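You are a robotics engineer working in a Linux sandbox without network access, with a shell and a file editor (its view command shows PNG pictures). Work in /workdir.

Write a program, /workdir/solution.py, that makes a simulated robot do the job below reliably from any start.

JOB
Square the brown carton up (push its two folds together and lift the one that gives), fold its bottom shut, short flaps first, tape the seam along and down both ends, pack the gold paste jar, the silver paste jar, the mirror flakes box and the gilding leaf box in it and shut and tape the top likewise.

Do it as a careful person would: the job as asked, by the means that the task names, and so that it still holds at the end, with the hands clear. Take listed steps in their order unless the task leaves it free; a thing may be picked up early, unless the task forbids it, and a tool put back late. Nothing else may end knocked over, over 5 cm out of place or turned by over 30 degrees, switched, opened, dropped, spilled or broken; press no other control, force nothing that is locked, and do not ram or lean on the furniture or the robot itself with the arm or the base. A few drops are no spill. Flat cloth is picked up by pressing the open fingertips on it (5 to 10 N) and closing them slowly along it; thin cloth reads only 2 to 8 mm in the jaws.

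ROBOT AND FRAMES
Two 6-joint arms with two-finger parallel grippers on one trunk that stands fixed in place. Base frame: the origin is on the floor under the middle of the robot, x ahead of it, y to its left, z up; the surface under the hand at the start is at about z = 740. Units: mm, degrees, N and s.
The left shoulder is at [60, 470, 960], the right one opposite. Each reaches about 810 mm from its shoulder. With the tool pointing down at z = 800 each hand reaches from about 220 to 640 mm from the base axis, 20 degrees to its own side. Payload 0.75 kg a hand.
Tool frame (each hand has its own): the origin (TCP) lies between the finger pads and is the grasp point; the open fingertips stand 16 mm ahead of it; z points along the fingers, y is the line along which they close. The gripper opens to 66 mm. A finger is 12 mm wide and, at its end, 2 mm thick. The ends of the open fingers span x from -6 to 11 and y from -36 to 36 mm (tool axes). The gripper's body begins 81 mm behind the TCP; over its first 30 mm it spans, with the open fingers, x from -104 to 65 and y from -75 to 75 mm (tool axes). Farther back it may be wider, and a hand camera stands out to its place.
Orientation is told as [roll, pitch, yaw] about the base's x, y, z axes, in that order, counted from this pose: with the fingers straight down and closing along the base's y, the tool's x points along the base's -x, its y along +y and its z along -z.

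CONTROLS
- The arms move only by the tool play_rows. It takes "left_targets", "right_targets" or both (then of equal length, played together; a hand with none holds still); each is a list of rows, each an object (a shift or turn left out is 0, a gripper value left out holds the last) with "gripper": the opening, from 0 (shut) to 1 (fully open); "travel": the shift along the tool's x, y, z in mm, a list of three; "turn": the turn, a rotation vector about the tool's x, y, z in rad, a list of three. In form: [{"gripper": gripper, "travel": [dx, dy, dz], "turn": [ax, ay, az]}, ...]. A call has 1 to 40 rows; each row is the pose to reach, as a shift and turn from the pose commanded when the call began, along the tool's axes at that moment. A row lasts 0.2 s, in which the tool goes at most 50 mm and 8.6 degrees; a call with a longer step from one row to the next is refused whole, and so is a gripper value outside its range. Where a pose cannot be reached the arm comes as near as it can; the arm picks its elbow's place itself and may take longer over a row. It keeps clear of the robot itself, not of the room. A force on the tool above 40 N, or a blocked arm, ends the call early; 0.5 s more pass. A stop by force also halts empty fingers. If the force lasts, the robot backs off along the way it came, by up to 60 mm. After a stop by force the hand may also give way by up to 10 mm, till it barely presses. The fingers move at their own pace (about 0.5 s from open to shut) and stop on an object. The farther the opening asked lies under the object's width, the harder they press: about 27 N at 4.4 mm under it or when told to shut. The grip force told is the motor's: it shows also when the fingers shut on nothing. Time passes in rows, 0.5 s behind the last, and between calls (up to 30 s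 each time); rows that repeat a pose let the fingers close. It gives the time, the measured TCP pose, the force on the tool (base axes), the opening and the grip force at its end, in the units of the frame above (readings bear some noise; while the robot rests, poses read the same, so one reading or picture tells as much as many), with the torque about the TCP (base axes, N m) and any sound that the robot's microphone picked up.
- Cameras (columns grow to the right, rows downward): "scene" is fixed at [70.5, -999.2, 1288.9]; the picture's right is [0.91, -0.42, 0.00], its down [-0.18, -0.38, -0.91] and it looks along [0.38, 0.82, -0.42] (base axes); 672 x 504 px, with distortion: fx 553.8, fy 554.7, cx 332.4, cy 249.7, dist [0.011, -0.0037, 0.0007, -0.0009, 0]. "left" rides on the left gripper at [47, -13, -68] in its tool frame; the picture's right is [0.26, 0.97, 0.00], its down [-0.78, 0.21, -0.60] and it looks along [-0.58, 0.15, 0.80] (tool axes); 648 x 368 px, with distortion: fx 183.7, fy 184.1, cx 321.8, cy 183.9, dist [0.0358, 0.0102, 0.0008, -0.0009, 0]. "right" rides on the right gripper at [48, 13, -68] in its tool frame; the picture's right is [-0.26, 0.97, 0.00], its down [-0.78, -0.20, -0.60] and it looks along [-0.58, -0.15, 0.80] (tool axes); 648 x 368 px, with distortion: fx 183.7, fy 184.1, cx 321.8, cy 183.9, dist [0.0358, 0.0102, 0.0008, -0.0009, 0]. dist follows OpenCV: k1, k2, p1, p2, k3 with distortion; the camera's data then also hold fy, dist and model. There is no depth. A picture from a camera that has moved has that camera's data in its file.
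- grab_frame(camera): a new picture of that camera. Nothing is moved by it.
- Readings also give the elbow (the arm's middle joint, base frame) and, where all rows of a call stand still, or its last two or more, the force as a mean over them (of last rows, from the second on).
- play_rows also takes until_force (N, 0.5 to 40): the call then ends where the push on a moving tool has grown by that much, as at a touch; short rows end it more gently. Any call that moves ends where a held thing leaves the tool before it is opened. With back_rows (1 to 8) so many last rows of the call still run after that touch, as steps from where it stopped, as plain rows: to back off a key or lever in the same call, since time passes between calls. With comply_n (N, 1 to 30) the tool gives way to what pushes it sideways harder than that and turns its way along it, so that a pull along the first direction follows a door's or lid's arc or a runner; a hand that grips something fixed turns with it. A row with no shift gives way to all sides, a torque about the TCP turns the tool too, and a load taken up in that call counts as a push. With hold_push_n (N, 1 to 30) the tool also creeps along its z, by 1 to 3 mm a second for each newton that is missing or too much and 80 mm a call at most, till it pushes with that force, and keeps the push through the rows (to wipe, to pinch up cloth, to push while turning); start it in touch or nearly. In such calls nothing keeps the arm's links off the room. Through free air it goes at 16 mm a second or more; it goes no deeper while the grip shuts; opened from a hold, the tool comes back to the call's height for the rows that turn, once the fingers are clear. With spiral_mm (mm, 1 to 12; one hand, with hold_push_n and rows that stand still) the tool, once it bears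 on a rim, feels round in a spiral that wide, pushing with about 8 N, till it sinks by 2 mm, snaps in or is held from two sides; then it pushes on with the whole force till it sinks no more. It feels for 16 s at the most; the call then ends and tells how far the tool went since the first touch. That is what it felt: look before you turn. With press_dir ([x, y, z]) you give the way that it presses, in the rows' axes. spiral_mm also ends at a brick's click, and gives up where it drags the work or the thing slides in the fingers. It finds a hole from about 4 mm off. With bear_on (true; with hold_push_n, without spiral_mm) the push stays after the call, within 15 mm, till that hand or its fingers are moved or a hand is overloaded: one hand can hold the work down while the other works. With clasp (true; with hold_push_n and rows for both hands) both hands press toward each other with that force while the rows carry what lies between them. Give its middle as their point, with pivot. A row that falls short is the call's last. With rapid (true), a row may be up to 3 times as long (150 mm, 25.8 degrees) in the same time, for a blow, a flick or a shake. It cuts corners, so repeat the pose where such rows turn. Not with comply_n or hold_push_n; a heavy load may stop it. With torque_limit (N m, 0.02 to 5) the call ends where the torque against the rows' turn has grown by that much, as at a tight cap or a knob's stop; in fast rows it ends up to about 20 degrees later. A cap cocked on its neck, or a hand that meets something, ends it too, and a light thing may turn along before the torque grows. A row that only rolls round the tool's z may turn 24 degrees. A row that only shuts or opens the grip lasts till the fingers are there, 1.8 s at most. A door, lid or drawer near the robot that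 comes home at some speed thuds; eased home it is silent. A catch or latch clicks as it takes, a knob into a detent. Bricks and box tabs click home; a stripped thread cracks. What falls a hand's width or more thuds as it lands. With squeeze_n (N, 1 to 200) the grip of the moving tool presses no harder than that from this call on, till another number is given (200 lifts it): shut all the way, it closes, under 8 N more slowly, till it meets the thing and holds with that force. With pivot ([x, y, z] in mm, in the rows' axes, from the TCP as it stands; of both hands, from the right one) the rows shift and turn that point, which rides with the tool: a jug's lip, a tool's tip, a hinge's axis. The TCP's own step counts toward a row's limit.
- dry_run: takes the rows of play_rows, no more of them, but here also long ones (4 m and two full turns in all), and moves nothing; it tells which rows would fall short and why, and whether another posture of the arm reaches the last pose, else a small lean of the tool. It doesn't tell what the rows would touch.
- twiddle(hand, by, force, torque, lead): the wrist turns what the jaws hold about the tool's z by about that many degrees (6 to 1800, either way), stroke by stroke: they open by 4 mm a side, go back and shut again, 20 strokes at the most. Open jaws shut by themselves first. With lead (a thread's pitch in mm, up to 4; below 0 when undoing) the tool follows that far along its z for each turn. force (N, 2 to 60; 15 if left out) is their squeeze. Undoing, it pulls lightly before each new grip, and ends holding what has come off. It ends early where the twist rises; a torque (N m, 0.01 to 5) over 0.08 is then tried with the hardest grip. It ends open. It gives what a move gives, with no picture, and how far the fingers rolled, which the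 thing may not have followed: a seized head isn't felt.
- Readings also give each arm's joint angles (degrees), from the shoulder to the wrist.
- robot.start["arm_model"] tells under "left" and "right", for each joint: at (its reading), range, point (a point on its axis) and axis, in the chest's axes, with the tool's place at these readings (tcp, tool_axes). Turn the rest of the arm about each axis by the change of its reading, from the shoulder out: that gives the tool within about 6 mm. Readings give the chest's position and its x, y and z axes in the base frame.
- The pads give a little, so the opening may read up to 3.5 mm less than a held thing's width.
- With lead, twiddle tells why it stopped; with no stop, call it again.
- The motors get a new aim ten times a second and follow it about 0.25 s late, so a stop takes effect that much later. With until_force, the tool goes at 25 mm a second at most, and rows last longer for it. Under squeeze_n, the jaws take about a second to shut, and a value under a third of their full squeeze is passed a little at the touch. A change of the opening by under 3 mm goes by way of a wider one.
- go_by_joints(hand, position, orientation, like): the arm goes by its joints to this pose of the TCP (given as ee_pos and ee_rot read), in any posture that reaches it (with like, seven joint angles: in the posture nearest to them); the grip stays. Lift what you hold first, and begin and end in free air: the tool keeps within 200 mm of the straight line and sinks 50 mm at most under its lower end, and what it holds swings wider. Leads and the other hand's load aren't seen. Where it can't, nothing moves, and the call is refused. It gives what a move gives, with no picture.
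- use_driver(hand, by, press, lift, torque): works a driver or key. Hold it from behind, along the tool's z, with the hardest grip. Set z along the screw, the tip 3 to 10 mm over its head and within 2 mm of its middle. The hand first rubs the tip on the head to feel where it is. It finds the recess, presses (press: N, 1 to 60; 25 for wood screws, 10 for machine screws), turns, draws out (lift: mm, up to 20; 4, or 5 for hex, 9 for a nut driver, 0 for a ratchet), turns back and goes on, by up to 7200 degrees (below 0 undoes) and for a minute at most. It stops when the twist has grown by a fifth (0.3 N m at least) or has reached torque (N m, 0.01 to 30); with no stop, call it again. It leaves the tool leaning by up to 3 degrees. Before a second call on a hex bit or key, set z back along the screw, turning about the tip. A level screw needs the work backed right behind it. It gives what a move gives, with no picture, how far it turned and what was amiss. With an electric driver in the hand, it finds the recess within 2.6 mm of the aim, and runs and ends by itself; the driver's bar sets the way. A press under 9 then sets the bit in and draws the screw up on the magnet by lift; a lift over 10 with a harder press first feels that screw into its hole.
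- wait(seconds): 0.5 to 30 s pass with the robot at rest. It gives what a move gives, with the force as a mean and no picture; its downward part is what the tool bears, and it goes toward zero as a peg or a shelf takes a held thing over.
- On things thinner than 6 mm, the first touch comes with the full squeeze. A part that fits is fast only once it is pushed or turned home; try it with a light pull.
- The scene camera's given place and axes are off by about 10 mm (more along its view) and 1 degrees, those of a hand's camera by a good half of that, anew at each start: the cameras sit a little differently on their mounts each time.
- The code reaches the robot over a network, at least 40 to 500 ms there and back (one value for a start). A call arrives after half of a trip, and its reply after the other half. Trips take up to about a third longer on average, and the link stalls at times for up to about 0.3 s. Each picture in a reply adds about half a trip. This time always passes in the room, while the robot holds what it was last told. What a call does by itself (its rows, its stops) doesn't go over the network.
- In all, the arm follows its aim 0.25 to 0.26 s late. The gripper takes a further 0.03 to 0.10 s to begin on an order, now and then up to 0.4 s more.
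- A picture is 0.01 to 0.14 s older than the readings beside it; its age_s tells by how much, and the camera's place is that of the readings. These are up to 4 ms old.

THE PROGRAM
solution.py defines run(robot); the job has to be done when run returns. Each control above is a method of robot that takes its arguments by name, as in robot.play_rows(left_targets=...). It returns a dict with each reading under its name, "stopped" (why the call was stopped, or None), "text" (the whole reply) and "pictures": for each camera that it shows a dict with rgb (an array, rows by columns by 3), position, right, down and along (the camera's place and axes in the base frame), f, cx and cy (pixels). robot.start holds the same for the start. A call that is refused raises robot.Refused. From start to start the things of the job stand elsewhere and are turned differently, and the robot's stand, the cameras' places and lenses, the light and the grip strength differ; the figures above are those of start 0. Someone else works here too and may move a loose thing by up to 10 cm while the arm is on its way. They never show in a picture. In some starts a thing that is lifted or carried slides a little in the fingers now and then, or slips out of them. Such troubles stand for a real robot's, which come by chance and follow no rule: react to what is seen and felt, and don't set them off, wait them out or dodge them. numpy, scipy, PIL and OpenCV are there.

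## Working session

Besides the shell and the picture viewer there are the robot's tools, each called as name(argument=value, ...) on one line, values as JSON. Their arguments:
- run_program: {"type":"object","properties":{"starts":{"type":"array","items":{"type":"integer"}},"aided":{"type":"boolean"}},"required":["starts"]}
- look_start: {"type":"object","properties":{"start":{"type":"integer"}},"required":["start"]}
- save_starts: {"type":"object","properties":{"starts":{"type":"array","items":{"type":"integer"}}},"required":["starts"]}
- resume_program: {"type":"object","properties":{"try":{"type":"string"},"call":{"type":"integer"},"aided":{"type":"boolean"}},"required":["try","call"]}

Start 0 reads:
time_s: 0.0
left_ee_pos: [315.6, 160.4, 1035.1]
left_ee_rot: [0.5, 0.5, 0.0]
left_contact_force: [0.2, -0.3, 0.1]
left_ft_torque: [-0.02, -0.07, -0.03]
left_gripper_width: 66.0
left_grasp_force: 0.0
left_joint angles: [50.4, 8.7, 0.0, 83.7, 0.1, 88.3, 50.3]
left_elbow: [125.9, 390.0, 1248.0]
right_ee_pos: [277.5, -84.1, 1064.6]
right_ee_rot: [-0.6, 0.3, 0.0]
right_contact_force: [1.2, 0.6, 0.2]
right_ft_torque: [0.04, 0.01, -0.01]
right_gripper_width: 66.0
right_grasp_force: 0.0
right_joint angles: [60.6, 17.6, 0.0, 65.4, 0.0, 97.7, 60.5]
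right_elbow: [132.1, -341.1, 1228.0]
chest position: [-0.1, 0.1, 960.0]
chest axes: [[1.0, 0.0, 0.0], [0.0, 1.0, 0.0], [0.0, 0.0, 1.0]]
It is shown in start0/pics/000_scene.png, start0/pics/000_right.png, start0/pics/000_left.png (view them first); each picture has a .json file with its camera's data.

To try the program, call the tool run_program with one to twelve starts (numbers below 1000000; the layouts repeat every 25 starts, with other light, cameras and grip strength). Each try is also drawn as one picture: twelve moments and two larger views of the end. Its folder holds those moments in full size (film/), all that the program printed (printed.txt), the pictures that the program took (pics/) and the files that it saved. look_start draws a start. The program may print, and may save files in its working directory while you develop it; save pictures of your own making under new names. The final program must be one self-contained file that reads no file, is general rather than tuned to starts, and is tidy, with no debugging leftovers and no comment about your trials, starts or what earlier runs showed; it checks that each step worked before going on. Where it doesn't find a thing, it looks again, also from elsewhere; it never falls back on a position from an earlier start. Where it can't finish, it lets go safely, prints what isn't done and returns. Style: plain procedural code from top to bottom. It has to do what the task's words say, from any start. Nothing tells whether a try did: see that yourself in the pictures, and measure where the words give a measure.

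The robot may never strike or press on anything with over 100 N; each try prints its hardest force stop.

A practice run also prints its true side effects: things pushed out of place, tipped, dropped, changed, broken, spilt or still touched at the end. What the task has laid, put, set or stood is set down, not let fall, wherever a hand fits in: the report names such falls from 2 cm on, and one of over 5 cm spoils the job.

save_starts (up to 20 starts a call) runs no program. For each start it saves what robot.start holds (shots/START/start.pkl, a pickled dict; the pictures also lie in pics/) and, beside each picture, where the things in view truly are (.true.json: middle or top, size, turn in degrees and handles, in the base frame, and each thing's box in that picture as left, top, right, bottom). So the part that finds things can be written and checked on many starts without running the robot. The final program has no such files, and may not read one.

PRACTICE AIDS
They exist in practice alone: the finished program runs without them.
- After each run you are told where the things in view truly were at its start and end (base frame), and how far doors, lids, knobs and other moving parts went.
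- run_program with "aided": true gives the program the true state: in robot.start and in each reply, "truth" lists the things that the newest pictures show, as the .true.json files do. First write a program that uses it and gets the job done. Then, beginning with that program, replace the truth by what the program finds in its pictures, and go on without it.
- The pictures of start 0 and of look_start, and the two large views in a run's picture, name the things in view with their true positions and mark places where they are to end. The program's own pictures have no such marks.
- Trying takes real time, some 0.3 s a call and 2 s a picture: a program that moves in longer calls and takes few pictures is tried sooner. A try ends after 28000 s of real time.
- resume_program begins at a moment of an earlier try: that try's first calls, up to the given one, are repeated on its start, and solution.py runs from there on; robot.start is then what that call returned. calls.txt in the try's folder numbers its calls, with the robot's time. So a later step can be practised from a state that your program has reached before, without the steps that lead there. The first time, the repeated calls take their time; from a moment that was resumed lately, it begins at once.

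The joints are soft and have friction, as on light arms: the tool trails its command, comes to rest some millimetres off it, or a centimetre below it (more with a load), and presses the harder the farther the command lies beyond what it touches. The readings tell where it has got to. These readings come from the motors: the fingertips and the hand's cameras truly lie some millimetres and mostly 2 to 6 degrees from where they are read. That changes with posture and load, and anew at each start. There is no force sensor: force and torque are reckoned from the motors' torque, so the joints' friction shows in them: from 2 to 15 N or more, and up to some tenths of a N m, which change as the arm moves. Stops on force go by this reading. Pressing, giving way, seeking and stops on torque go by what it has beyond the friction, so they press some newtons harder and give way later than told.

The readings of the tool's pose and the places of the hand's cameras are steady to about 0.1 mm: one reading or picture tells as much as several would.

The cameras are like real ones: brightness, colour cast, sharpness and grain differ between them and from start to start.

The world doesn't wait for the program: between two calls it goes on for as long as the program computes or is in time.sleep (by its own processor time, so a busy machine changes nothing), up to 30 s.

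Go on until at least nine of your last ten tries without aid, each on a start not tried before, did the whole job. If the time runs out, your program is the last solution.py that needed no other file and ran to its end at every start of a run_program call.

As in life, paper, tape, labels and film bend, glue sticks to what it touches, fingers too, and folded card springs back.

```bash
cd /workdir; ls -laR . | head -50; cat start0/pics/*.json; nproc; free -g; python3 -V
```

```text
.:
total 16
drwxr-xr-x  4 agent agent 4096 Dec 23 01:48 .
drwxr-xr-x 22 root  root  4096 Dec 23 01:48 ..
drwxr-xr-x  2 agent agent 4096 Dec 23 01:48 pics
drwxr-xr-x  3 agent agent 4096 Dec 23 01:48 start0

./pics:
total 8
drwxr-xr-x 2 agent agent 4096 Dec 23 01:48 .
drwxr-xr-x 4 agent agent 4096 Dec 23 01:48 ..

./start0:
total 12
drwxr-xr-x 3 agent agent 4096 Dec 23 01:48 .
drwxr-xr-x 4 agent agent 4096 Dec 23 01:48 ..
drwxr-xr-x 2 agent agent 4096 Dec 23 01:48 pics

./start0/pics:
total 1112
drwxr-xr-x 2 agent agent   4096 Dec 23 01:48 .
drwxr-xr-x 3 agent agent   4096 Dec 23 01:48 ..
-rw-r--r-- 1 agent agent    272 Jan  1  1970 000_left.json
-rw-r--r-- 1 agent agent 309389 Jan  1  1970 000_left.png
-rw-r--r-- 1 agent agent    275 Jan  1  1970 000_right.json
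-rw-r--r-- 1 agent agent 301540 Jan  1  1970 000_right.png
-rw-r--r-- 1 agent agent    274 Jan  1  1970 000_scene.json
-rw-r--r-- 1 agent agent 502460 Jan  1  1970 000_scene.png
{"position": [268.4, 148.0, 1103.6], "right": [-0.2544, 0.967, 0.0083], "down": [0.7805, 0.2003, 0.5923], "along": [0.571, 0.1572, -0.8057], "f": 183.7, "cx": 321.8, "cy": 183.9, "fy": 184.1, "dist": [0.0358, 0.0102, 0.0008, -0.0009, 0], "model": "radial", "age_s": 0.039}{"position": [230.3, -70.9, 1131.9], "right": [0.2566, 0.9664, -0.0133], "down": [0.778, -0.1984, 0.5961], "along": [0.5735, -0.1632, -0.8028], "f": 183.7, "cx": 321.8, "cy": 183.9, "fy": 184.1, "dist": [0.0358, 0.0102, 0.0008, -0.0009, 0], "model": "radial", "age_s": 0.029}{"position": [70.5, -999.2, 1288.9], "right": [0.9075, -0.4199, 0.0], "down": [-0.1753, -0.3789, -0.9087], "along": [0.3816, 0.8247, -0.4174], "f": 553.8, "cx": 332.4, "cy": 249.7, "fy": 554.7, "dist": [0.011, -0.0037, 0.0007, -0.0009, 0], "model": "radial", "age_s": 0.091}2
               total        used        free      shared  buff/cache   available
Mem:               3           0           3           0           0           3
Swap:              0           0           0
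Python 3.13.15
```

View /workdir/start0/pics/000_scene.png

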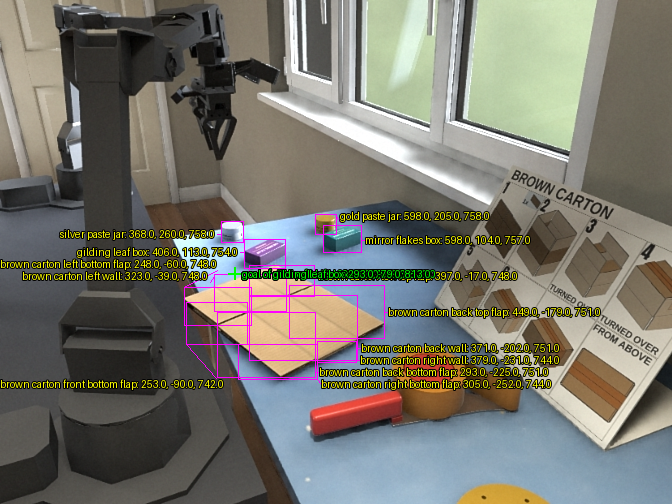

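View /workdir/start0/pics/000_right.png

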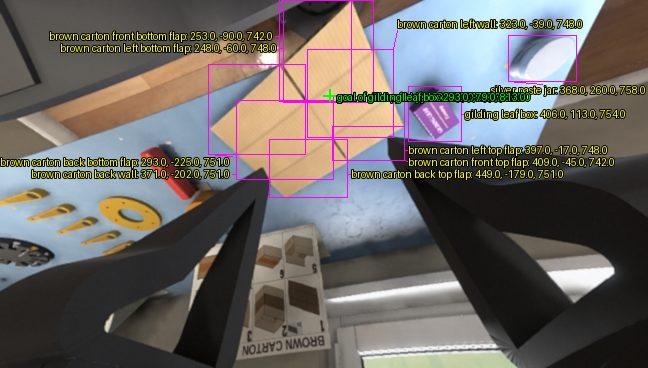

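View /workdir/start0/pics/000_left.png

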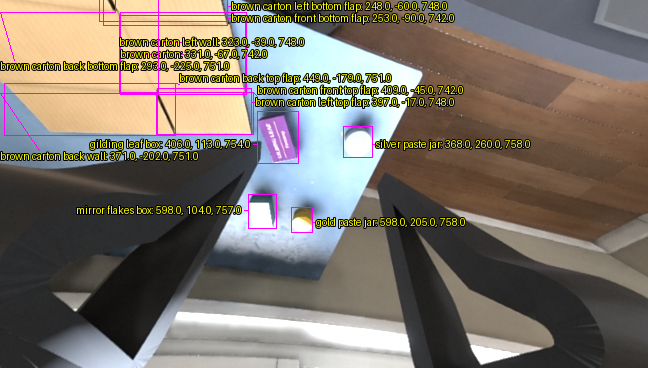

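save_starts(starts=[0,1,2,3,4,5,6,7,8,9,10,11])

```text
shots/0: start.pkl, pics/000_scene.true.json, pics/000_right.true.json, pics/000_left.true.json
shots/1: start.pkl, pics/000_scene.true.json, pics/000_right.true.json, pics/000_left.true.json
shots/2: start.pkl, pics/000_scene.true.json, pics/000_right.true.json, pics/000_left.true.json
shots/3: start.pkl, pics/000_scene.true.json, pics/000_right.true.json, pics/000_left.true.json
shots/4: start.pkl, pics/000_scene.true.json, pics/000_right.true.json, pics/000_left.true.json
shots/5: start.pkl, pics/000_scene.true.json, pics/000_right.true.json, pics/000_left.true.json
shots/6: start.pkl, pics/000_scene.true.json, pics/000_right.true.json, pics/000_left.true.json
shots/7: start.pkl, pics/000_scene.true.json, pics/000_right.true.json, pics/000_left.true.json
shots/8: start.pkl, pics/000_scene.true.json, pics/000_right.true.json, pics/000_left.true.json
shots/9: start.pkl, pics/000_scene.true.json, pics/000_right.true.json, pics/000_left.true.json
shots/10: start.pkl, pics/000_scene.true.json, pics/000_right.true.json, pics/000_left.true.json
shots/11: start.pkl, pics/000_scene.true.json, pics/000_right.true.json, pics/000_left.true.json
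```

```bash
cd /workdir; ls shots/0 shots/0/pics; cat shots/0/pics/000_scene.true.json; echo; python3 -c "
import pickle
d=pickle.load(open('shots/0/start.pkl','rb'))
for k,v in d.items():
    if k=='pictures':
        for c,p in v.items(): print(c,{a:(b if a!='rgb' else b.shape) for a,b in p.items()})
    else: print(k,v)
"; pip list 2>/dev/null
```

```text
shots/0:
pics
start.pkl

shots/0/pics:
000_left.json
000_left.png
000_left.true.json
000_right.json
000_right.png
000_right.true.json
000_scene.json
000_scene.png
000_scene.true.json
{"time_s": 0.0, "things": [{"name": "brown carton", "centre": [331.0, -67.0, 742.0], "size": [200.0, 91.0, 4.0], "yaw": -74.0, "tilt": 0, "foot_top_z": [740.0, 743.0]}, {"name": "gold paste jar", "centre": [598.0, 205.0, 758.0], "size": [52.0, 52.0, 36.0], "yaw": -50.0, "tilt": 0, "foot_top_z": [740.0, 776.0], "box": [315, 214, 336, 234]}, {"name": "brown carton inside", "top": [293.0, -79.0, 813.0], "size": [188.0, 128.0], "yaw": -74.0}, {"name": "silver paste jar", "centre": [368.0, 260.0, 758.0], "size": [52.0, 52.0, 36.0], "yaw": -60.0, "tilt": 0, "foot_top_z": [740.0, 776.0], "box": [221, 221, 243, 242]}, {"name": "mirror flakes box", "centre": [598.0, 104.0, 757.0], "size": [80.0, 46.0, 34.0], "yaw": -165.0, "tilt": 0, "foot_top_z": [740.0, 774.0], "box": [323, 225, 361, 252]}, {"name": "gilding leaf box", "centre": [406.0, 113.0, 754.0], "size": [85.0, 50.0, 28.0], "yaw": -152.0, "tilt": 0, "foot_top_z": [740.0, 768.0], "box": [244, 239, 285, 268]}, {"name": "brown carton left bottom flap", "centre": [248.0, -60.0, 748.0], "handles": [[229.0, -89.0, 749.0]], "moves": "turns", "axis": [0.28, -0.96, 0.03], "pivot": [283.0, -50.0, 748.0], "now": 0.0, "shut_open": [90.0, 0.0], "box": [184, 287, 251, 325]}, {"name": "brown carton left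 wall", "centre": [323.0, -39.0, 748.0], "moves": "turns", "axis": [-0.96, -0.28, 0.0], "pivot": [342.0, -106.0, 749.0], "now": 2.0, "shut_open": [90.0, 0.0], "box": [214, 274, 286, 311]}, {"name": "brown carton front bottom flap", "centre": [253.0, -90.0, 742.0], "handles": [[218.0, -67.0, 742.0]], "moves": "turns", "axis": [-0.28, 0.96, 0.0], "pivot": [287.0, -80.0, 742.0], "now": 0.0, "shut_open": [90.0, 0.0], "box": [186, 302, 247, 344]}, {"name": "brown carton left top flap", "centre": [397.0, -17.0, 748.0], "handles": [[423.0, -9.0, 748.0]], "moves": "turns", "axis": [-0.28, 0.96, -0.03], "pivot": [363.0, -27.0, 748.0], "now": 0.0, "shut_open": [90.0, 0.0], "box": [249, 265, 314, 296]}, {"name": "brown carton back bottom flap", "centre": [293.0, -225.0, 751.0], "handles": [[276.0, -263.0, 751.0]], "moves": "turns", "axis": [0.28, -0.96, 0.0], "pivot": [327.0, -215.0, 751.0], "now": 0.0, "shut_open": [90.0, 0.0], "box": [217, 312, 315, 377]}, {"name": "brown carton back wall", "centre": [371.0, -202.0, 751.0], "moves": "turns", "axis": [-0.96, -0.28, 0.0], "pivot": [399.0, -298.0, 749.0], "now": 178.0, "shut_open": [90.0, 0.0], "box": [249, 295, 357, 360]}, {"name": "brown carton front top flap", "centre": [409.0, -45.0, 742.0], "handles": [[435.0, -37.0, 742.0]], "moves": "turns", "axis": [0.28, -0.96, 0.0], "pivot": [375.0, -55.0, 742.0], "now": 0.0, "shut_open": [90.0, 0.0]}, {"name": "brown carton right bottom flap", "centre": [305.0, -252.0, 744.0], "handles": [[272.0, -239.0, 743.0]], "moves": "turns", "axis": [-0.28, 0.96, -0.03], "pivot": [339.0, -242.0, 744.0], "now": -0.0, "shut_open": [90.0, 0.0], "box": [238, 344, 317, 379]}, {"name": "brown carton right wall", "centre": [379.0, -231.0, 744.0], "moves": "turns", "axis": [-0.96, -0.28, 0.0], "pivot": [359.0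, -163.0, 743.0], "now": 2.0, "shut_open": [90.0, 0.0], "box": [317, 341, 356, 362]}, {"name": "brown carton back top flap", "centre": [449.0, -179.0, 751.0], "handles": [[475.0, -171.0, 751.0]], "moves": "turns", "axis": [-0.28, 0.96, 0.0], "pivot": [414.0, -189.0, 751.0], "now": 0.0, "shut_open": [90.0, 0.0], "box": [289, 285, 384, 338]}]}
stopped None
text time_s: 0.0
left_ee_pos: [315.6, 160.4, 1035.1]
left_ee_rot: [0.5, 0.5, 0.0]
left_contact_force: [0.2, -0.3, 0.1]
left_ft_torque: [-0.02, -0.07, -0.03]
left_gripper_width: 66.0
left_grasp_force: 0.0
left_joint angles: [50.4, 8.7, 0.0, 83.7, 0.1, 88.3, 50.3]
left_elbow: [125.9, 390.0, 1248.0]
right_ee_pos: [277.5, -84.1, 1064.6]
right_ee_rot: [-0.6, 0.3, 0.0]
right_contact_force: [1.2, 0.6, 0.2]
right_ft_torque: [0.04, 0.01, -0.01]
right_gripper_width: 66.0
right_grasp_force: 0.0
right_joint angles: [60.6, 17.6, 0.0, 65.4, 0.0, 97.7, 60.5]
right_elbow: [132.1, -341.1, 1228.0]
chest position: [-0.1, 0.1, 960.0]
chest axes: [[1.0, 0.0, 0.0], [0.0, 1.0, 0.0], [0.0, 0.0, 1.0]]
time_s 0.0
left_ee_pos [315.6, 160.4, 1035.1]
left_ee_rot [0.5, 0.5, 0.0]
left_contact_force [0.2, -0.3, 0.1]
left_ft_torque [-0.02, -0.07, -0.03]
left_gripper_width 66.0
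left_grasp_force 0.0
left_joint angles [50.4, 8.7, 0.0, 83.7, 0.1, 88.3, 50.3]
left_elbow [125.9, 390.0, 1248.0]
right_ee_pos [277.5, -84.1, 1064.6]
right_ee_rot [-0.6, 0.3, 0.0]
right_contact_force [1.2, 0.6, 0.2]
right_ft_torque [0.04, 0.01, -0.01]
right_gripper_width 66.0
right_grasp_force 0.0
right_joint angles [60.6, 17.6, 0.0, 65.4, 0.0, 97.7, 60.5]
right_elbow [132.1, -341.1, 1228.0]
chest position [-0.1, 0.1, 960.0]
chest axes [[1.0, 0.0, 0.0], [0.0, 1.0, 0.0], [0.0, 0.0, 1.0]]
scene {'position': array([  70.5, -999.2, 1288.9]), 'right': array([ 0.9075, -0.4199,  0.    ]), 'down': array([-0.1753, -0.3789, -0.9087]), 'along': array([ 0.3816,  0.8247, -0.4174]), 'f': 553.8, 'cx': 332.4, 'cy': 249.7, 'fy': 554.7, 'dist': array([ 0.011 , -0.0037,  0.0007, -0.0009,  0.    ]), 'model': 'radial', 'age_s': 0.091, 'rgb': (504, 672, 3)}
right {'position': array([ 230.3,  -70.9, 1131.9]), 'right': array([ 0.2566,  0.9664, -0.0133]), 'down': array([ 0.778 , -0.1984,  0.5961]), 'along': array([ 0.5735, -0.1632, -0.8028]), 'f': 183.7, 'cx': 321.8, 'cy': 183.9, 'fy': 184.1, 'dist': array([ 0.0358,  0.0102,  0.0008, -0.0009,  0.    ]), 'model': 'radial', 'age_s': 0.029, 'rgb': (368, 648, 3)}
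left {'position': array([ 268.4,  148. , 1103.6]), 'right': array([-0.2544,  0.967 ,  0.0083]), 'down': array([0.7805, 0.2003, 0.5923]), 'along': array([ 0.571 ,  0.1572, -0.8057]), 'f': 183.7, 'cx': 321.8, 'cy': 183.9, 'fy': 184.1, 'dist': array([ 0.0358,  0.0102,  0.0008, -0.0009,  0.    ]), 'model': 'radial', 'age_s': 0.039, 'rgb': (368, 648, 3)}
arm_model {'left': {'at': [50.41, 8.7, 0.0, 83.74, 0.11, 88.3, 50.34], 'range': [[-175.0, 175.0], [-104.0, 70.0], [0.0, 0.0], [2.0, 178.0], [-175.0, 175.0], [-105.0, 126.0], [-175.0, 175.0]], 'point': [[60.0, 470.0, -48.1], [60.0, 470.0, 0.0], [60.0, 470.0, 0.0], [126.4, 389.7, 287.5], [253.8, 235.7, 279.0], [317.4, 158.7, 274.7], [316.4, 159.6, 170.0]], 'axis': [[0.0, 0.0, -1.0], [0.7706, 0.6373, 0.0], [0.0, 0.0, 0.0], [0.7706, 0.6373, 0.0], [-0.6367, 0.7699, 0.0426], [0.7706, 0.6373, -0.0019], [0.0097, -0.0088, 0.9999]], 'slides': [False, False, False, False, False, False, False], 'tcp': [315.6, 160.4, 75.0], 'tool_axes': [[-1.0, 0.0004, 0.0089], [0.0005, 1.0, 0.0088], [-0.0089, 0.0088, -0.9999]]}, 'right': {'at': [60.6, 17.61, 0.0, 65.43, 0.01, 97.66, 60.51], 'range': [[-175.0, 175.0], [-104.0, 70.0], [0.0, 0.0], [2.0, 178.0], [-175.0, 175.0], [-105.0, 126.0], [-175.0, 175.0]], 'point': [[60.0, -470.0, -48.0], [60.0, -470.0, 0.0], [60.0, -470.0, 0.0], [132.4, -341.5, 267.9], [229.9, -168.5, 292.1], [278.6, -82.0, 304.3], [278.0, -83.2, 199.5]], 'axis': [[0.0, 0.0, 1.0], [-0.8712, 0.4909, 0.0], [0.0, 0.0, 0.0], [-0.8712, 0.4909, 0.0], [0.4873, 0.8648, 0.1211], [-0.8712, 0.4909, 0.0002], [-0.0062, -0.0106, -0.9999]], 'slides': [False, False, False, False, False, False, False], 'tcp': [277.5, -84.2, 104.5], 'tool_axes': [[-1.0, -0.0007, 0.0054], [-0.0007, 0.9999, -0.0106], [-0.0054, -0.0106, -0.9999]]}}
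```

save_starts(starts=[12,13,14,15,16,17,18,19,20,21,22,23,24])

```text
shots/12: start.pkl, pics/000_scene.true.json, pics/000_right.true.json, pics/000_left.true.json
shots/13: start.pkl, pics/000_scene.true.json, pics/000_right.true.json, pics/000_left.true.json
shots/14: start.pkl, pics/000_scene.true.json, pics/000_right.true.json, pics/000_left.true.json
shots/15: start.pkl, pics/000_scene.true.json, pics/000_right.true.json, pics/000_left.true.json
shots/16: start.pkl, pics/000_scene.true.json, pics/000_right.true.json, pics/000_left.true.json
shots/17: start.pkl, pics/000_scene.true.json, pics/000_right.true.json, pics/000_left.true.json
shots/18: start.pkl, pics/000_scene.true.json, pics/000_right.true.json, pics/000_left.true.json
shots/19: start.pkl, pics/000_scene.true.json, pics/000_right.true.json, pics/000_left.true.json
shots/20: start.pkl, pics/000_scene.true.json, pics/000_right.true.json, pics/000_left.true.json
shots/21: start.pkl, pics/000_scene.true.json, pics/000_right.true.json, pics/000_left.true.json
shots/22: start.pkl, pics/000_scene.true.json, pics/000_right.true.json, pics/000_left.true.json
shots/23: start.pkl, pics/000_scene.true.json, pics/000_right.true.json, pics/000_left.true.json
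shots/24: start.pkl, pics/000_scene.true.json, pics/000_right.true.json, pics/000_left.true.json
```

```bash
cd /workdir; mkdir -p v; python3 -c "
from PIL import Image
import pickle
d=pickle.load(open('shots/0/start.pkl','rb'))
Image.fromarray(d['pictures']['scene']['rgb']).resize((1680,1260),Image.LANCZOS).save('v/a.png')
ims=[Image.fromarray(pickle.load(open(f'shots/{i}/start.pkl','rb'))['pictures']['scene']['rgb']) for i in range(25)]
print([i.size for i in ims])
for k in range(2):
  M=Image.new('RGB',(672*3,504*3))
  for j in range(9):
    M.paste(ims[1+k*9+j],((j%3)*672,(j//3)*504))
  M.save(f'v/m{k}.png')
"; python3 -c "
import json
for i in range(25):
    T={}
    for c in ['scene','left','right']:
        for t in json.load(open(f'shots/{i}/pics/000_{c}.true.json'))['things']: T[t['name']]=t
    print(i)
    for n,t in T.items():
        if 'flap' in n or 'wall' in n: continue
        print('   ',n,t.get('centre',t.get('top')),t.get('size'),t.get('yaw'))
"
```

```text
[(672, 504), (672, 504), (672, 504), (672, 504), (672, 504), (672, 504), (672, 504), (672, 504), (672, 504), (672, 504), (672, 504), (672, 504), (672, 504), (672, 504), (672, 504), (672, 504), (672, 504), (672, 504), (672, 504), (672, 504), (672, 504), (672, 504), (672, 504), (672, 504), (672, 504)]
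0
    brown carton [331.0, -67.0, 742.0] [200.0, 91.0, 4.0] -74.0
    gold paste jar [598.0, 205.0, 758.0] [52.0, 52.0, 36.0] -50.0
    brown carton inside [293.0, -79.0, 813.0] [188.0, 128.0] -74.0
    silver paste jar [368.0, 260.0, 758.0] [52.0, 52.0, 36.0] -60.0
    mirror flakes box [598.0, 104.0, 757.0] [80.0, 46.0, 34.0] -165.0
    gilding leaf box [406.0, 113.0, 754.0] [85.0, 50.0, 28.0] -152.0
1
    brown carton [412.0, -181.0, 742.0] [200.0, 91.0, 4.0] -39.0
    gold paste jar [563.0, 130.0, 758.0] [52.0, 52.0, 36.0] 138.0
    brown carton inside [387.0, -212.0, 813.0] [188.0, 128.0] -39.0
    silver paste jar [475.0, 141.0, 758.0] [52.0, 52.0, 36.0] 152.0
    mirror flakes box [506.0, -13.0, 757.0] [80.0, 46.0, 34.0] -113.0
    gilding leaf box [374.0, 139.0, 754.0] [85.0, 50.0, 28.0] 121.0
    red tape gun [428.0, -476.0, 769.0] [307.0, 125.0, 58.0] 22.0
2
    brown carton [356.0, -129.0, 742.0] [200.0, 91.0, 4.0] -99.0
    gold paste jar [399.0, 54.0, 758.0] [52.0, 52.0, 36.0] 35.0
    brown carton inside [317.0, -122.0, 813.0] [188.0, 128.0] -99.0
    silver paste jar [325.0, 143.0, 758.0] [52.0, 52.0, 36.0] 152.0
    mirror flakes box [587.0, 32.0, 757.0] [80.0, 46.0, 34.0] -8.0
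    gilding leaf box [578.0, 155.0, 754.0] [85.0, 50.0, 28.0] -120.0
3
    brown carton [456.0, -247.0, 742.0] [200.0, 91.0, 4.0] -28.0
    gold paste jar [372.0, -47.0, 758.0] [52.0, 52.0, 36.0] 172.0
    brown carton inside [437.0, -282.0, 813.0] [188.0, 128.0] -28.0
    silver paste jar [566.0, -46.0, 758.0] [52.0, 52.0, 36.0] 27.0
    mirror flakes box [453.0, -38.0, 757.0] [80.0, 46.0, 34.0] -89.0
    gilding leaf box [463.0, 127.0, 754.0] [85.0, 50.0, 28.0] -19.0
    red tape gun [501.0, -562.0, 769.0] [307.0, 125.0, 58.0] 20.0
4
    brown carton [336.0, -99.0, 742.0] [200.0, 91.0, 4.0] -63.0
    gold paste jar [313.0, 186.0, 758.0] [52.0, 52.0, 36.0] -153.0
    brown carton inside [301.0, -117.0, 813.0] [188.0, 128.0] -63.0
    silver paste jar [618.0, 43.0, 758.0] [52.0, 52.0, 36.0] 137.0
    mirror flakes box [393.0, 84.0, 757.0] [80.0, 46.0, 34.0] 69.0
    gilding leaf box [562.0, -83.0, 754.0] [85.0, 50.0, 28.0] -128.0
5
    brown carton [350.0, -120.0, 742.0] [200.0, 91.0, 4.0] -85.0
    gold paste jar [514.0, 111.0, 758.0] [52.0, 52.0, 36.0] 76.0
    brown carton inside [310.0, -123.0, 813.0] [188.0, 128.0] -85.0
    silver paste jar [278.0, 116.0, 758.0] [52.0, 52.0, 36.0] 64.0
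    mirror flakes box [611.0, 84.0, 757.0] [80.0, 46.0, 34.0] 2.0
    gilding leaf box [560.0, -101.0, 754.0] [85.0, 50.0, 28.0] -116.0
    red tape gun [450.0, -538.0, 769.0] [307.0, 125.0, 58.0] 3.0
6
    brown carton [387.0, -180.0, 742.0] [200.0, 91.0, 4.0] -67.0
    gold paste jar [207.0, -32.0, 758.0] [52.0, 52.0, 36.0] 5.0
    brown carton inside [351.0, -196.0, 813.0] [188.0, 128.0] -67.0
    silver paste jar [500.0, 97.0, 758.0] [52.0, 52.0, 36.0] 88.0
    mirror flakes box [301.0, 57.0, 757.0] [80.0, 46.0, 34.0] 0.0
    gilding leaf box [523.0, -6.0, 754.0] [85.0, 50.0, 28.0] 17.0
7
    brown carton [355.0, -29.0, 742.0] [200.0, 91.0, 4.0] -97.0
    gold paste jar [338.0, 167.0, 758.0] [52.0, 52.0, 36.0] 19.0
    brown carton inside [315.0, -24.0, 813.0] [188.0, 128.0] -97.0
    silver paste jar [446.0, 137.0, 758.0] [52.0, 52.0, 36.0] -123.0
    mirror flakes box [610.0, 169.0, 757.0] [80.0, 46.0, 34.0] 85.0
    gilding leaf box [431.0, 245.0, 754.0] [85.0, 50.0, 28.0] -179.0
8
    brown carton [405.0, -260.0, 742.0] [200.0, 91.0, 4.0] -90.0
    gold paste jar [430.0, 67.0, 758.0] [52.0, 52.0, 36.0] 121.0
    brown carton inside [365.0, -260.0, 813.0] [188.0, 128.0] -90.0
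    silver paste jar [321.0, 92.0, 758.0] [52.0, 52.0, 36.0] -31.0
    mirror flakes box [533.0, 46.0, 757.0] [80.0, 46.0, 34.0] -21.0
    gilding leaf box [593.0, -94.0, 754.0] [85.0, 50.0, 28.0] -74.0
    red tape gun [439.0, -626.0, 769.0] [307.0, 125.0, 58.0] 10.0
9
    gold paste jar [591.0, 186.0, 758.0] [52.0, 52.0, 36.0] 84.0
    brown carton inside [444.0, -114.0, 813.0] [188.0, 128.0] -113.0
    silver paste jar [429.0, 40.0, 758.0] [52.0, 52.0, 36.0] -40.0
    mirror flakes box [344.0, 97.0, 757.0] [80.0, 46.0, 34.0] 104.0
    gilding leaf box [550.0, 46.0, 754.0] [85.0, 50.0, 28.0] -74.0
10
    brown carton [395.0, -97.0, 742.0] [200.0, 91.0, 4.0] -75.0
    gold paste jar [622.0, 70.0, 758.0] [52.0, 52.0, 36.0] -94.0
    brown carton inside [357.0, -107.0, 813.0] [188.0, 128.0] -75.0
    silver paste jar [356.0, 73.0, 758.0] [52.0, 52.0, 36.0] 31.0
    mirror flakes box [367.0, 219.0, 757.0] [80.0, 46.0, 34.0] -1.0
    gilding leaf box [528.0, 105.0, 754.0] [85.0, 50.0, 28.0] 15.0
11
    brown carton [406.0, -83.0, 742.0] [200.0, 91.0, 4.0] -37.0
    gold paste jar [437.0, 130.0, 758.0] [52.0, 52.0, 36.0] -61.0
    brown carton inside [382.0, -115.0, 813.0] [188.0, 128.0] -37.0
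    silver paste jar [317.0, 242.0, 758.0] [52.0, 52.0, 36.0] 62.0
    mirror flakes box [636.0, 163.0, 757.0] [80.0, 46.0, 34.0] -32.0
    gilding leaf box [496.0, 259.0, 754.0] [85.0, 50.0, 28.0] 168.0
12
    brown carton [446.0, -203.0, 742.0] [200.0, 91.0, 4.0] -70.0
    gold paste jar [365.0, 151.0, 758.0] [52.0, 52.0, 36.0] 120.0
    brown carton inside [408.0, -217.0, 813.0] [188.0, 128.0] -70.0
    silver paste jar [492.0, 133.0, 758.0] [52.0, 52.0, 36.0] 171.0
    mirror flakes box [492.0, 27.0, 757.0] [80.0, 46.0, 34.0] -150.0
    gilding leaf box [605.0, 34.0, 754.0] [85.0, 50.0, 28.0] 72.0
    red tape gun [483.0, -522.0, 769.0] [307.0, 125.0, 58.0] 15.0
13
    brown carton [405.0, -110.0, 742.0] [200.0, 91.0, 4.0] -90.0
    gold paste jar [586.0, 137.0, 758.0] [52.0, 52.0, 36.0] 128.0
    brown carton inside [365.0, -110.0, 813.0] [188.0, 128.0] -90.0
    silver paste jar [299.0, 128.0, 758.0] [52.0, 52.0, 36.0] -148.0
    mirror flakes box [461.0, 40.0, 757.0] [80.0, 46.0, 34.0] 99.0
    gilding leaf box [434.0, 200.0, 754.0] [85.0, 50.0, 28.0] -126.0
14
    brown carton [369.0, -242.0, 742.0] [200.0, 91.0, 4.0] -85.0
    gold paste jar [294.0, 83.0, 758.0] [52.0, 52.0, 36.0] 95.0
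    brown carton inside [329.0, -246.0, 813.0] [188.0, 128.0] -85.0
    silver paste jar [585.0, -69.0, 758.0] [52.0, 52.0, 36.0] -29.0
    mirror flakes box [304.0, -37.0, 757.0] [80.0, 46.0, 34.0] 141.0
    gilding leaf box [451.0, 38.0, 754.0] [85.0, 50.0, 28.0] -98.0
15
    brown carton [361.0, -93.0, 742.0] [200.0, 91.0, 4.0] -103.0
    gold paste jar [306.0, 98.0, 758.0] [52.0, 52.0, 36.0] -125.0
    brown carton inside [322.0, -84.0, 813.0] [188.0, 128.0] -103.0
    silver paste jar [406.0, 68.0, 758.0] [52.0, 52.0, 36.0] -105.0
    mirror flakes box [576.0, 168.0, 757.0] [80.0, 46.0, 34.0] -172.0
    gilding leaf box [598.0, -18.0, 754.0] [85.0, 50.0, 28.0] 166.0
    red tape gun [425.0, -416.0, 769.0] [307.0, 125.0, 58.0] 2.0
16
    brown carton [371.0, -129.0, 742.0] [200.0, 91.0, 4.0] -69.0
    gold paste jar [306.0, 206.0, 758.0] [52.0, 52.0, 36.0] -113.0
    brown carton inside [334.0, -143.0, 813.0] [188.0, 128.0] -69.0
    silver paste jar [565.0, 169.0, 758.0] [52.0, 52.0, 36.0] 111.0
    mirror flakes box [337.0, 93.0, 757.0] [80.0, 46.0, 34.0] 121.0
    gilding leaf box [454.0, 64.0, 754.0] [85.0, 50.0, 28.0] 109.0
17
    brown carton [407.0, -251.0, 742.0] [200.0, 91.0, 4.0] -60.0
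    gold paste jar [606.0, 37.0, 758.0] [52.0, 52.0, 36.0] -129.0
    brown carton inside [372.0, -270.0, 813.0] [188.0, 128.0] -60.0
    silver paste jar [477.0, 50.0, 758.0] [52.0, 52.0, 36.0] -117.0
    mirror flakes box [387.0, 71.0, 757.0] [80.0, 46.0, 34.0] -84.0
    gilding leaf box [432.0, -75.0, 754.0] [85.0, 50.0, 28.0] 170.0
18
    brown carton [431.0, -283.0, 742.0] [200.0, 91.0, 4.0] -62.0
    gold paste jar [350.0, -65.0, 758.0] [52.0, 52.0, 36.0] 168.0
    brown carton inside [397.0, -302.0, 813.0] [188.0, 128.0] -62.0
    silver paste jar [467.0, -95.0, 758.0] [52.0, 52.0, 36.0] 41.0
    mirror flakes box [619.0, -156.0, 757.0] [80.0, 46.0, 34.0] -67.0
    gilding leaf box [578.0, 51.0, 754.0] [85.0, 50.0, 28.0] -100.0
19
    brown carton [446.0, -75.0, 742.0] [200.0, 91.0, 4.0] -84.0
    gold paste jar [464.0, 104.0, 758.0] [52.0, 52.0, 36.0] -72.0
    brown carton inside [406.0, -80.0, 813.0] [188.0, 128.0] -84.0
    silver paste jar [322.0, 161.0, 758.0] [52.0, 52.0, 36.0] 116.0
    mirror flakes box [536.0, 230.0, 757.0] [80.0, 46.0, 34.0] -18.0
    gilding leaf box [639.0, 115.0, 754.0] [85.0, 50.0, 28.0] 107.0
    red tape gun [429.0, -413.0, 769.0] [307.0, 125.0, 58.0] 18.0
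20
    brown carton [438.0, -174.0, 742.0] [200.0, 91.0, 4.0] -60.0
    gold paste jar [294.0, -27.0, 758.0] [52.0, 52.0, 36.0] 60.0
    brown carton inside [403.0, -193.0, 813.0] [188.0, 128.0] -60.0
    silver paste jar [473.0, 139.0, 758.0] [52.0, 52.0, 36.0] -171.0
    mirror flakes box [432.0, 3.0, 757.0] [80.0, 46.0, 34.0] -130.0
    gilding leaf box [560.0, 61.0, 754.0] [85.0, 50.0, 28.0] 3.0
    red tape gun [436.0, -530.0, 769.0] [307.0, 125.0, 58.0] 21.0
21
    brown carton [385.0, -70.0, 742.0] [200.0, 91.0, 4.0] 16.0
    gold paste jar [311.0, 218.0, 758.0] [52.0, 52.0, 36.0] -85.0
    brown carton inside [396.0, -108.0, 813.0] [188.0, 128.0] 16.0
    silver paste jar [454.0, 268.0, 758.0] [52.0, 52.0, 36.0] -44.0
    mirror flakes box [410.0, 167.0, 757.0] [80.0, 46.0, 34.0] 21.0
    gilding leaf box [525.0, 178.0, 754.0] [85.0, 50.0, 28.0] -168.0
    red tape gun [421.0, -385.0, 769.0] [307.0, 125.0, 58.0] 6.0
22
    brown carton [488.0, -140.0, 742.0] [200.0, 91.0, 4.0] -86.0
    gold paste jar [452.0, 162.0, 758.0] [52.0, 52.0, 36.0] -73.0
    brown carton inside [449.0, -142.0, 813.0] [188.0, 128.0] -86.0
    silver paste jar [326.0, 88.0, 758.0] [52.0, 52.0, 36.0] 12.0
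    mirror flakes box [420.0, 68.0, 757.0] [80.0, 46.0, 34.0] 178.0
    gilding leaf box [543.0, 78.0, 754.0] [85.0, 50.0, 28.0] -165.0
23
    brown carton [439.0, -281.0, 742.0] [200.0, 91.0, 4.0] -76.0
    gold paste jar [305.0, -81.0, 758.0] [52.0, 52.0, 36.0] 82.0
    brown carton inside [401.0, -291.0, 813.0] [188.0, 128.0] -76.0
    silver paste jar [314.0, 85.0, 758.0] [52.0, 52.0, 36.0] -169.0
    mirror flakes box [420.0, -78.0, 757.0] [80.0, 46.0, 34.0] -63.0
    gilding leaf box [646.0, -159.0, 754.0] [85.0, 50.0, 28.0] -56.0
24
    brown carton [484.0, -133.0, 742.0] [200.0, 91.0, 4.0] -78.0
    gold paste jar [410.0, 146.0, 758.0] [52.0, 52.0, 36.0] 35.0
    brown carton inside [445.0, -142.0, 813.0] [188.0, 128.0] -78.0
    silver paste jar [496.0, 236.0, 758.0] [52.0, 52.0, 36.0] -112.0
    mirror flakes box [504.0, 99.0, 757.0] [80.0, 46.0, 34.0] -111.0
    gilding leaf box [636.0, 87.0, 754.0] [85.0, 50.0, 28.0] -11.0
```

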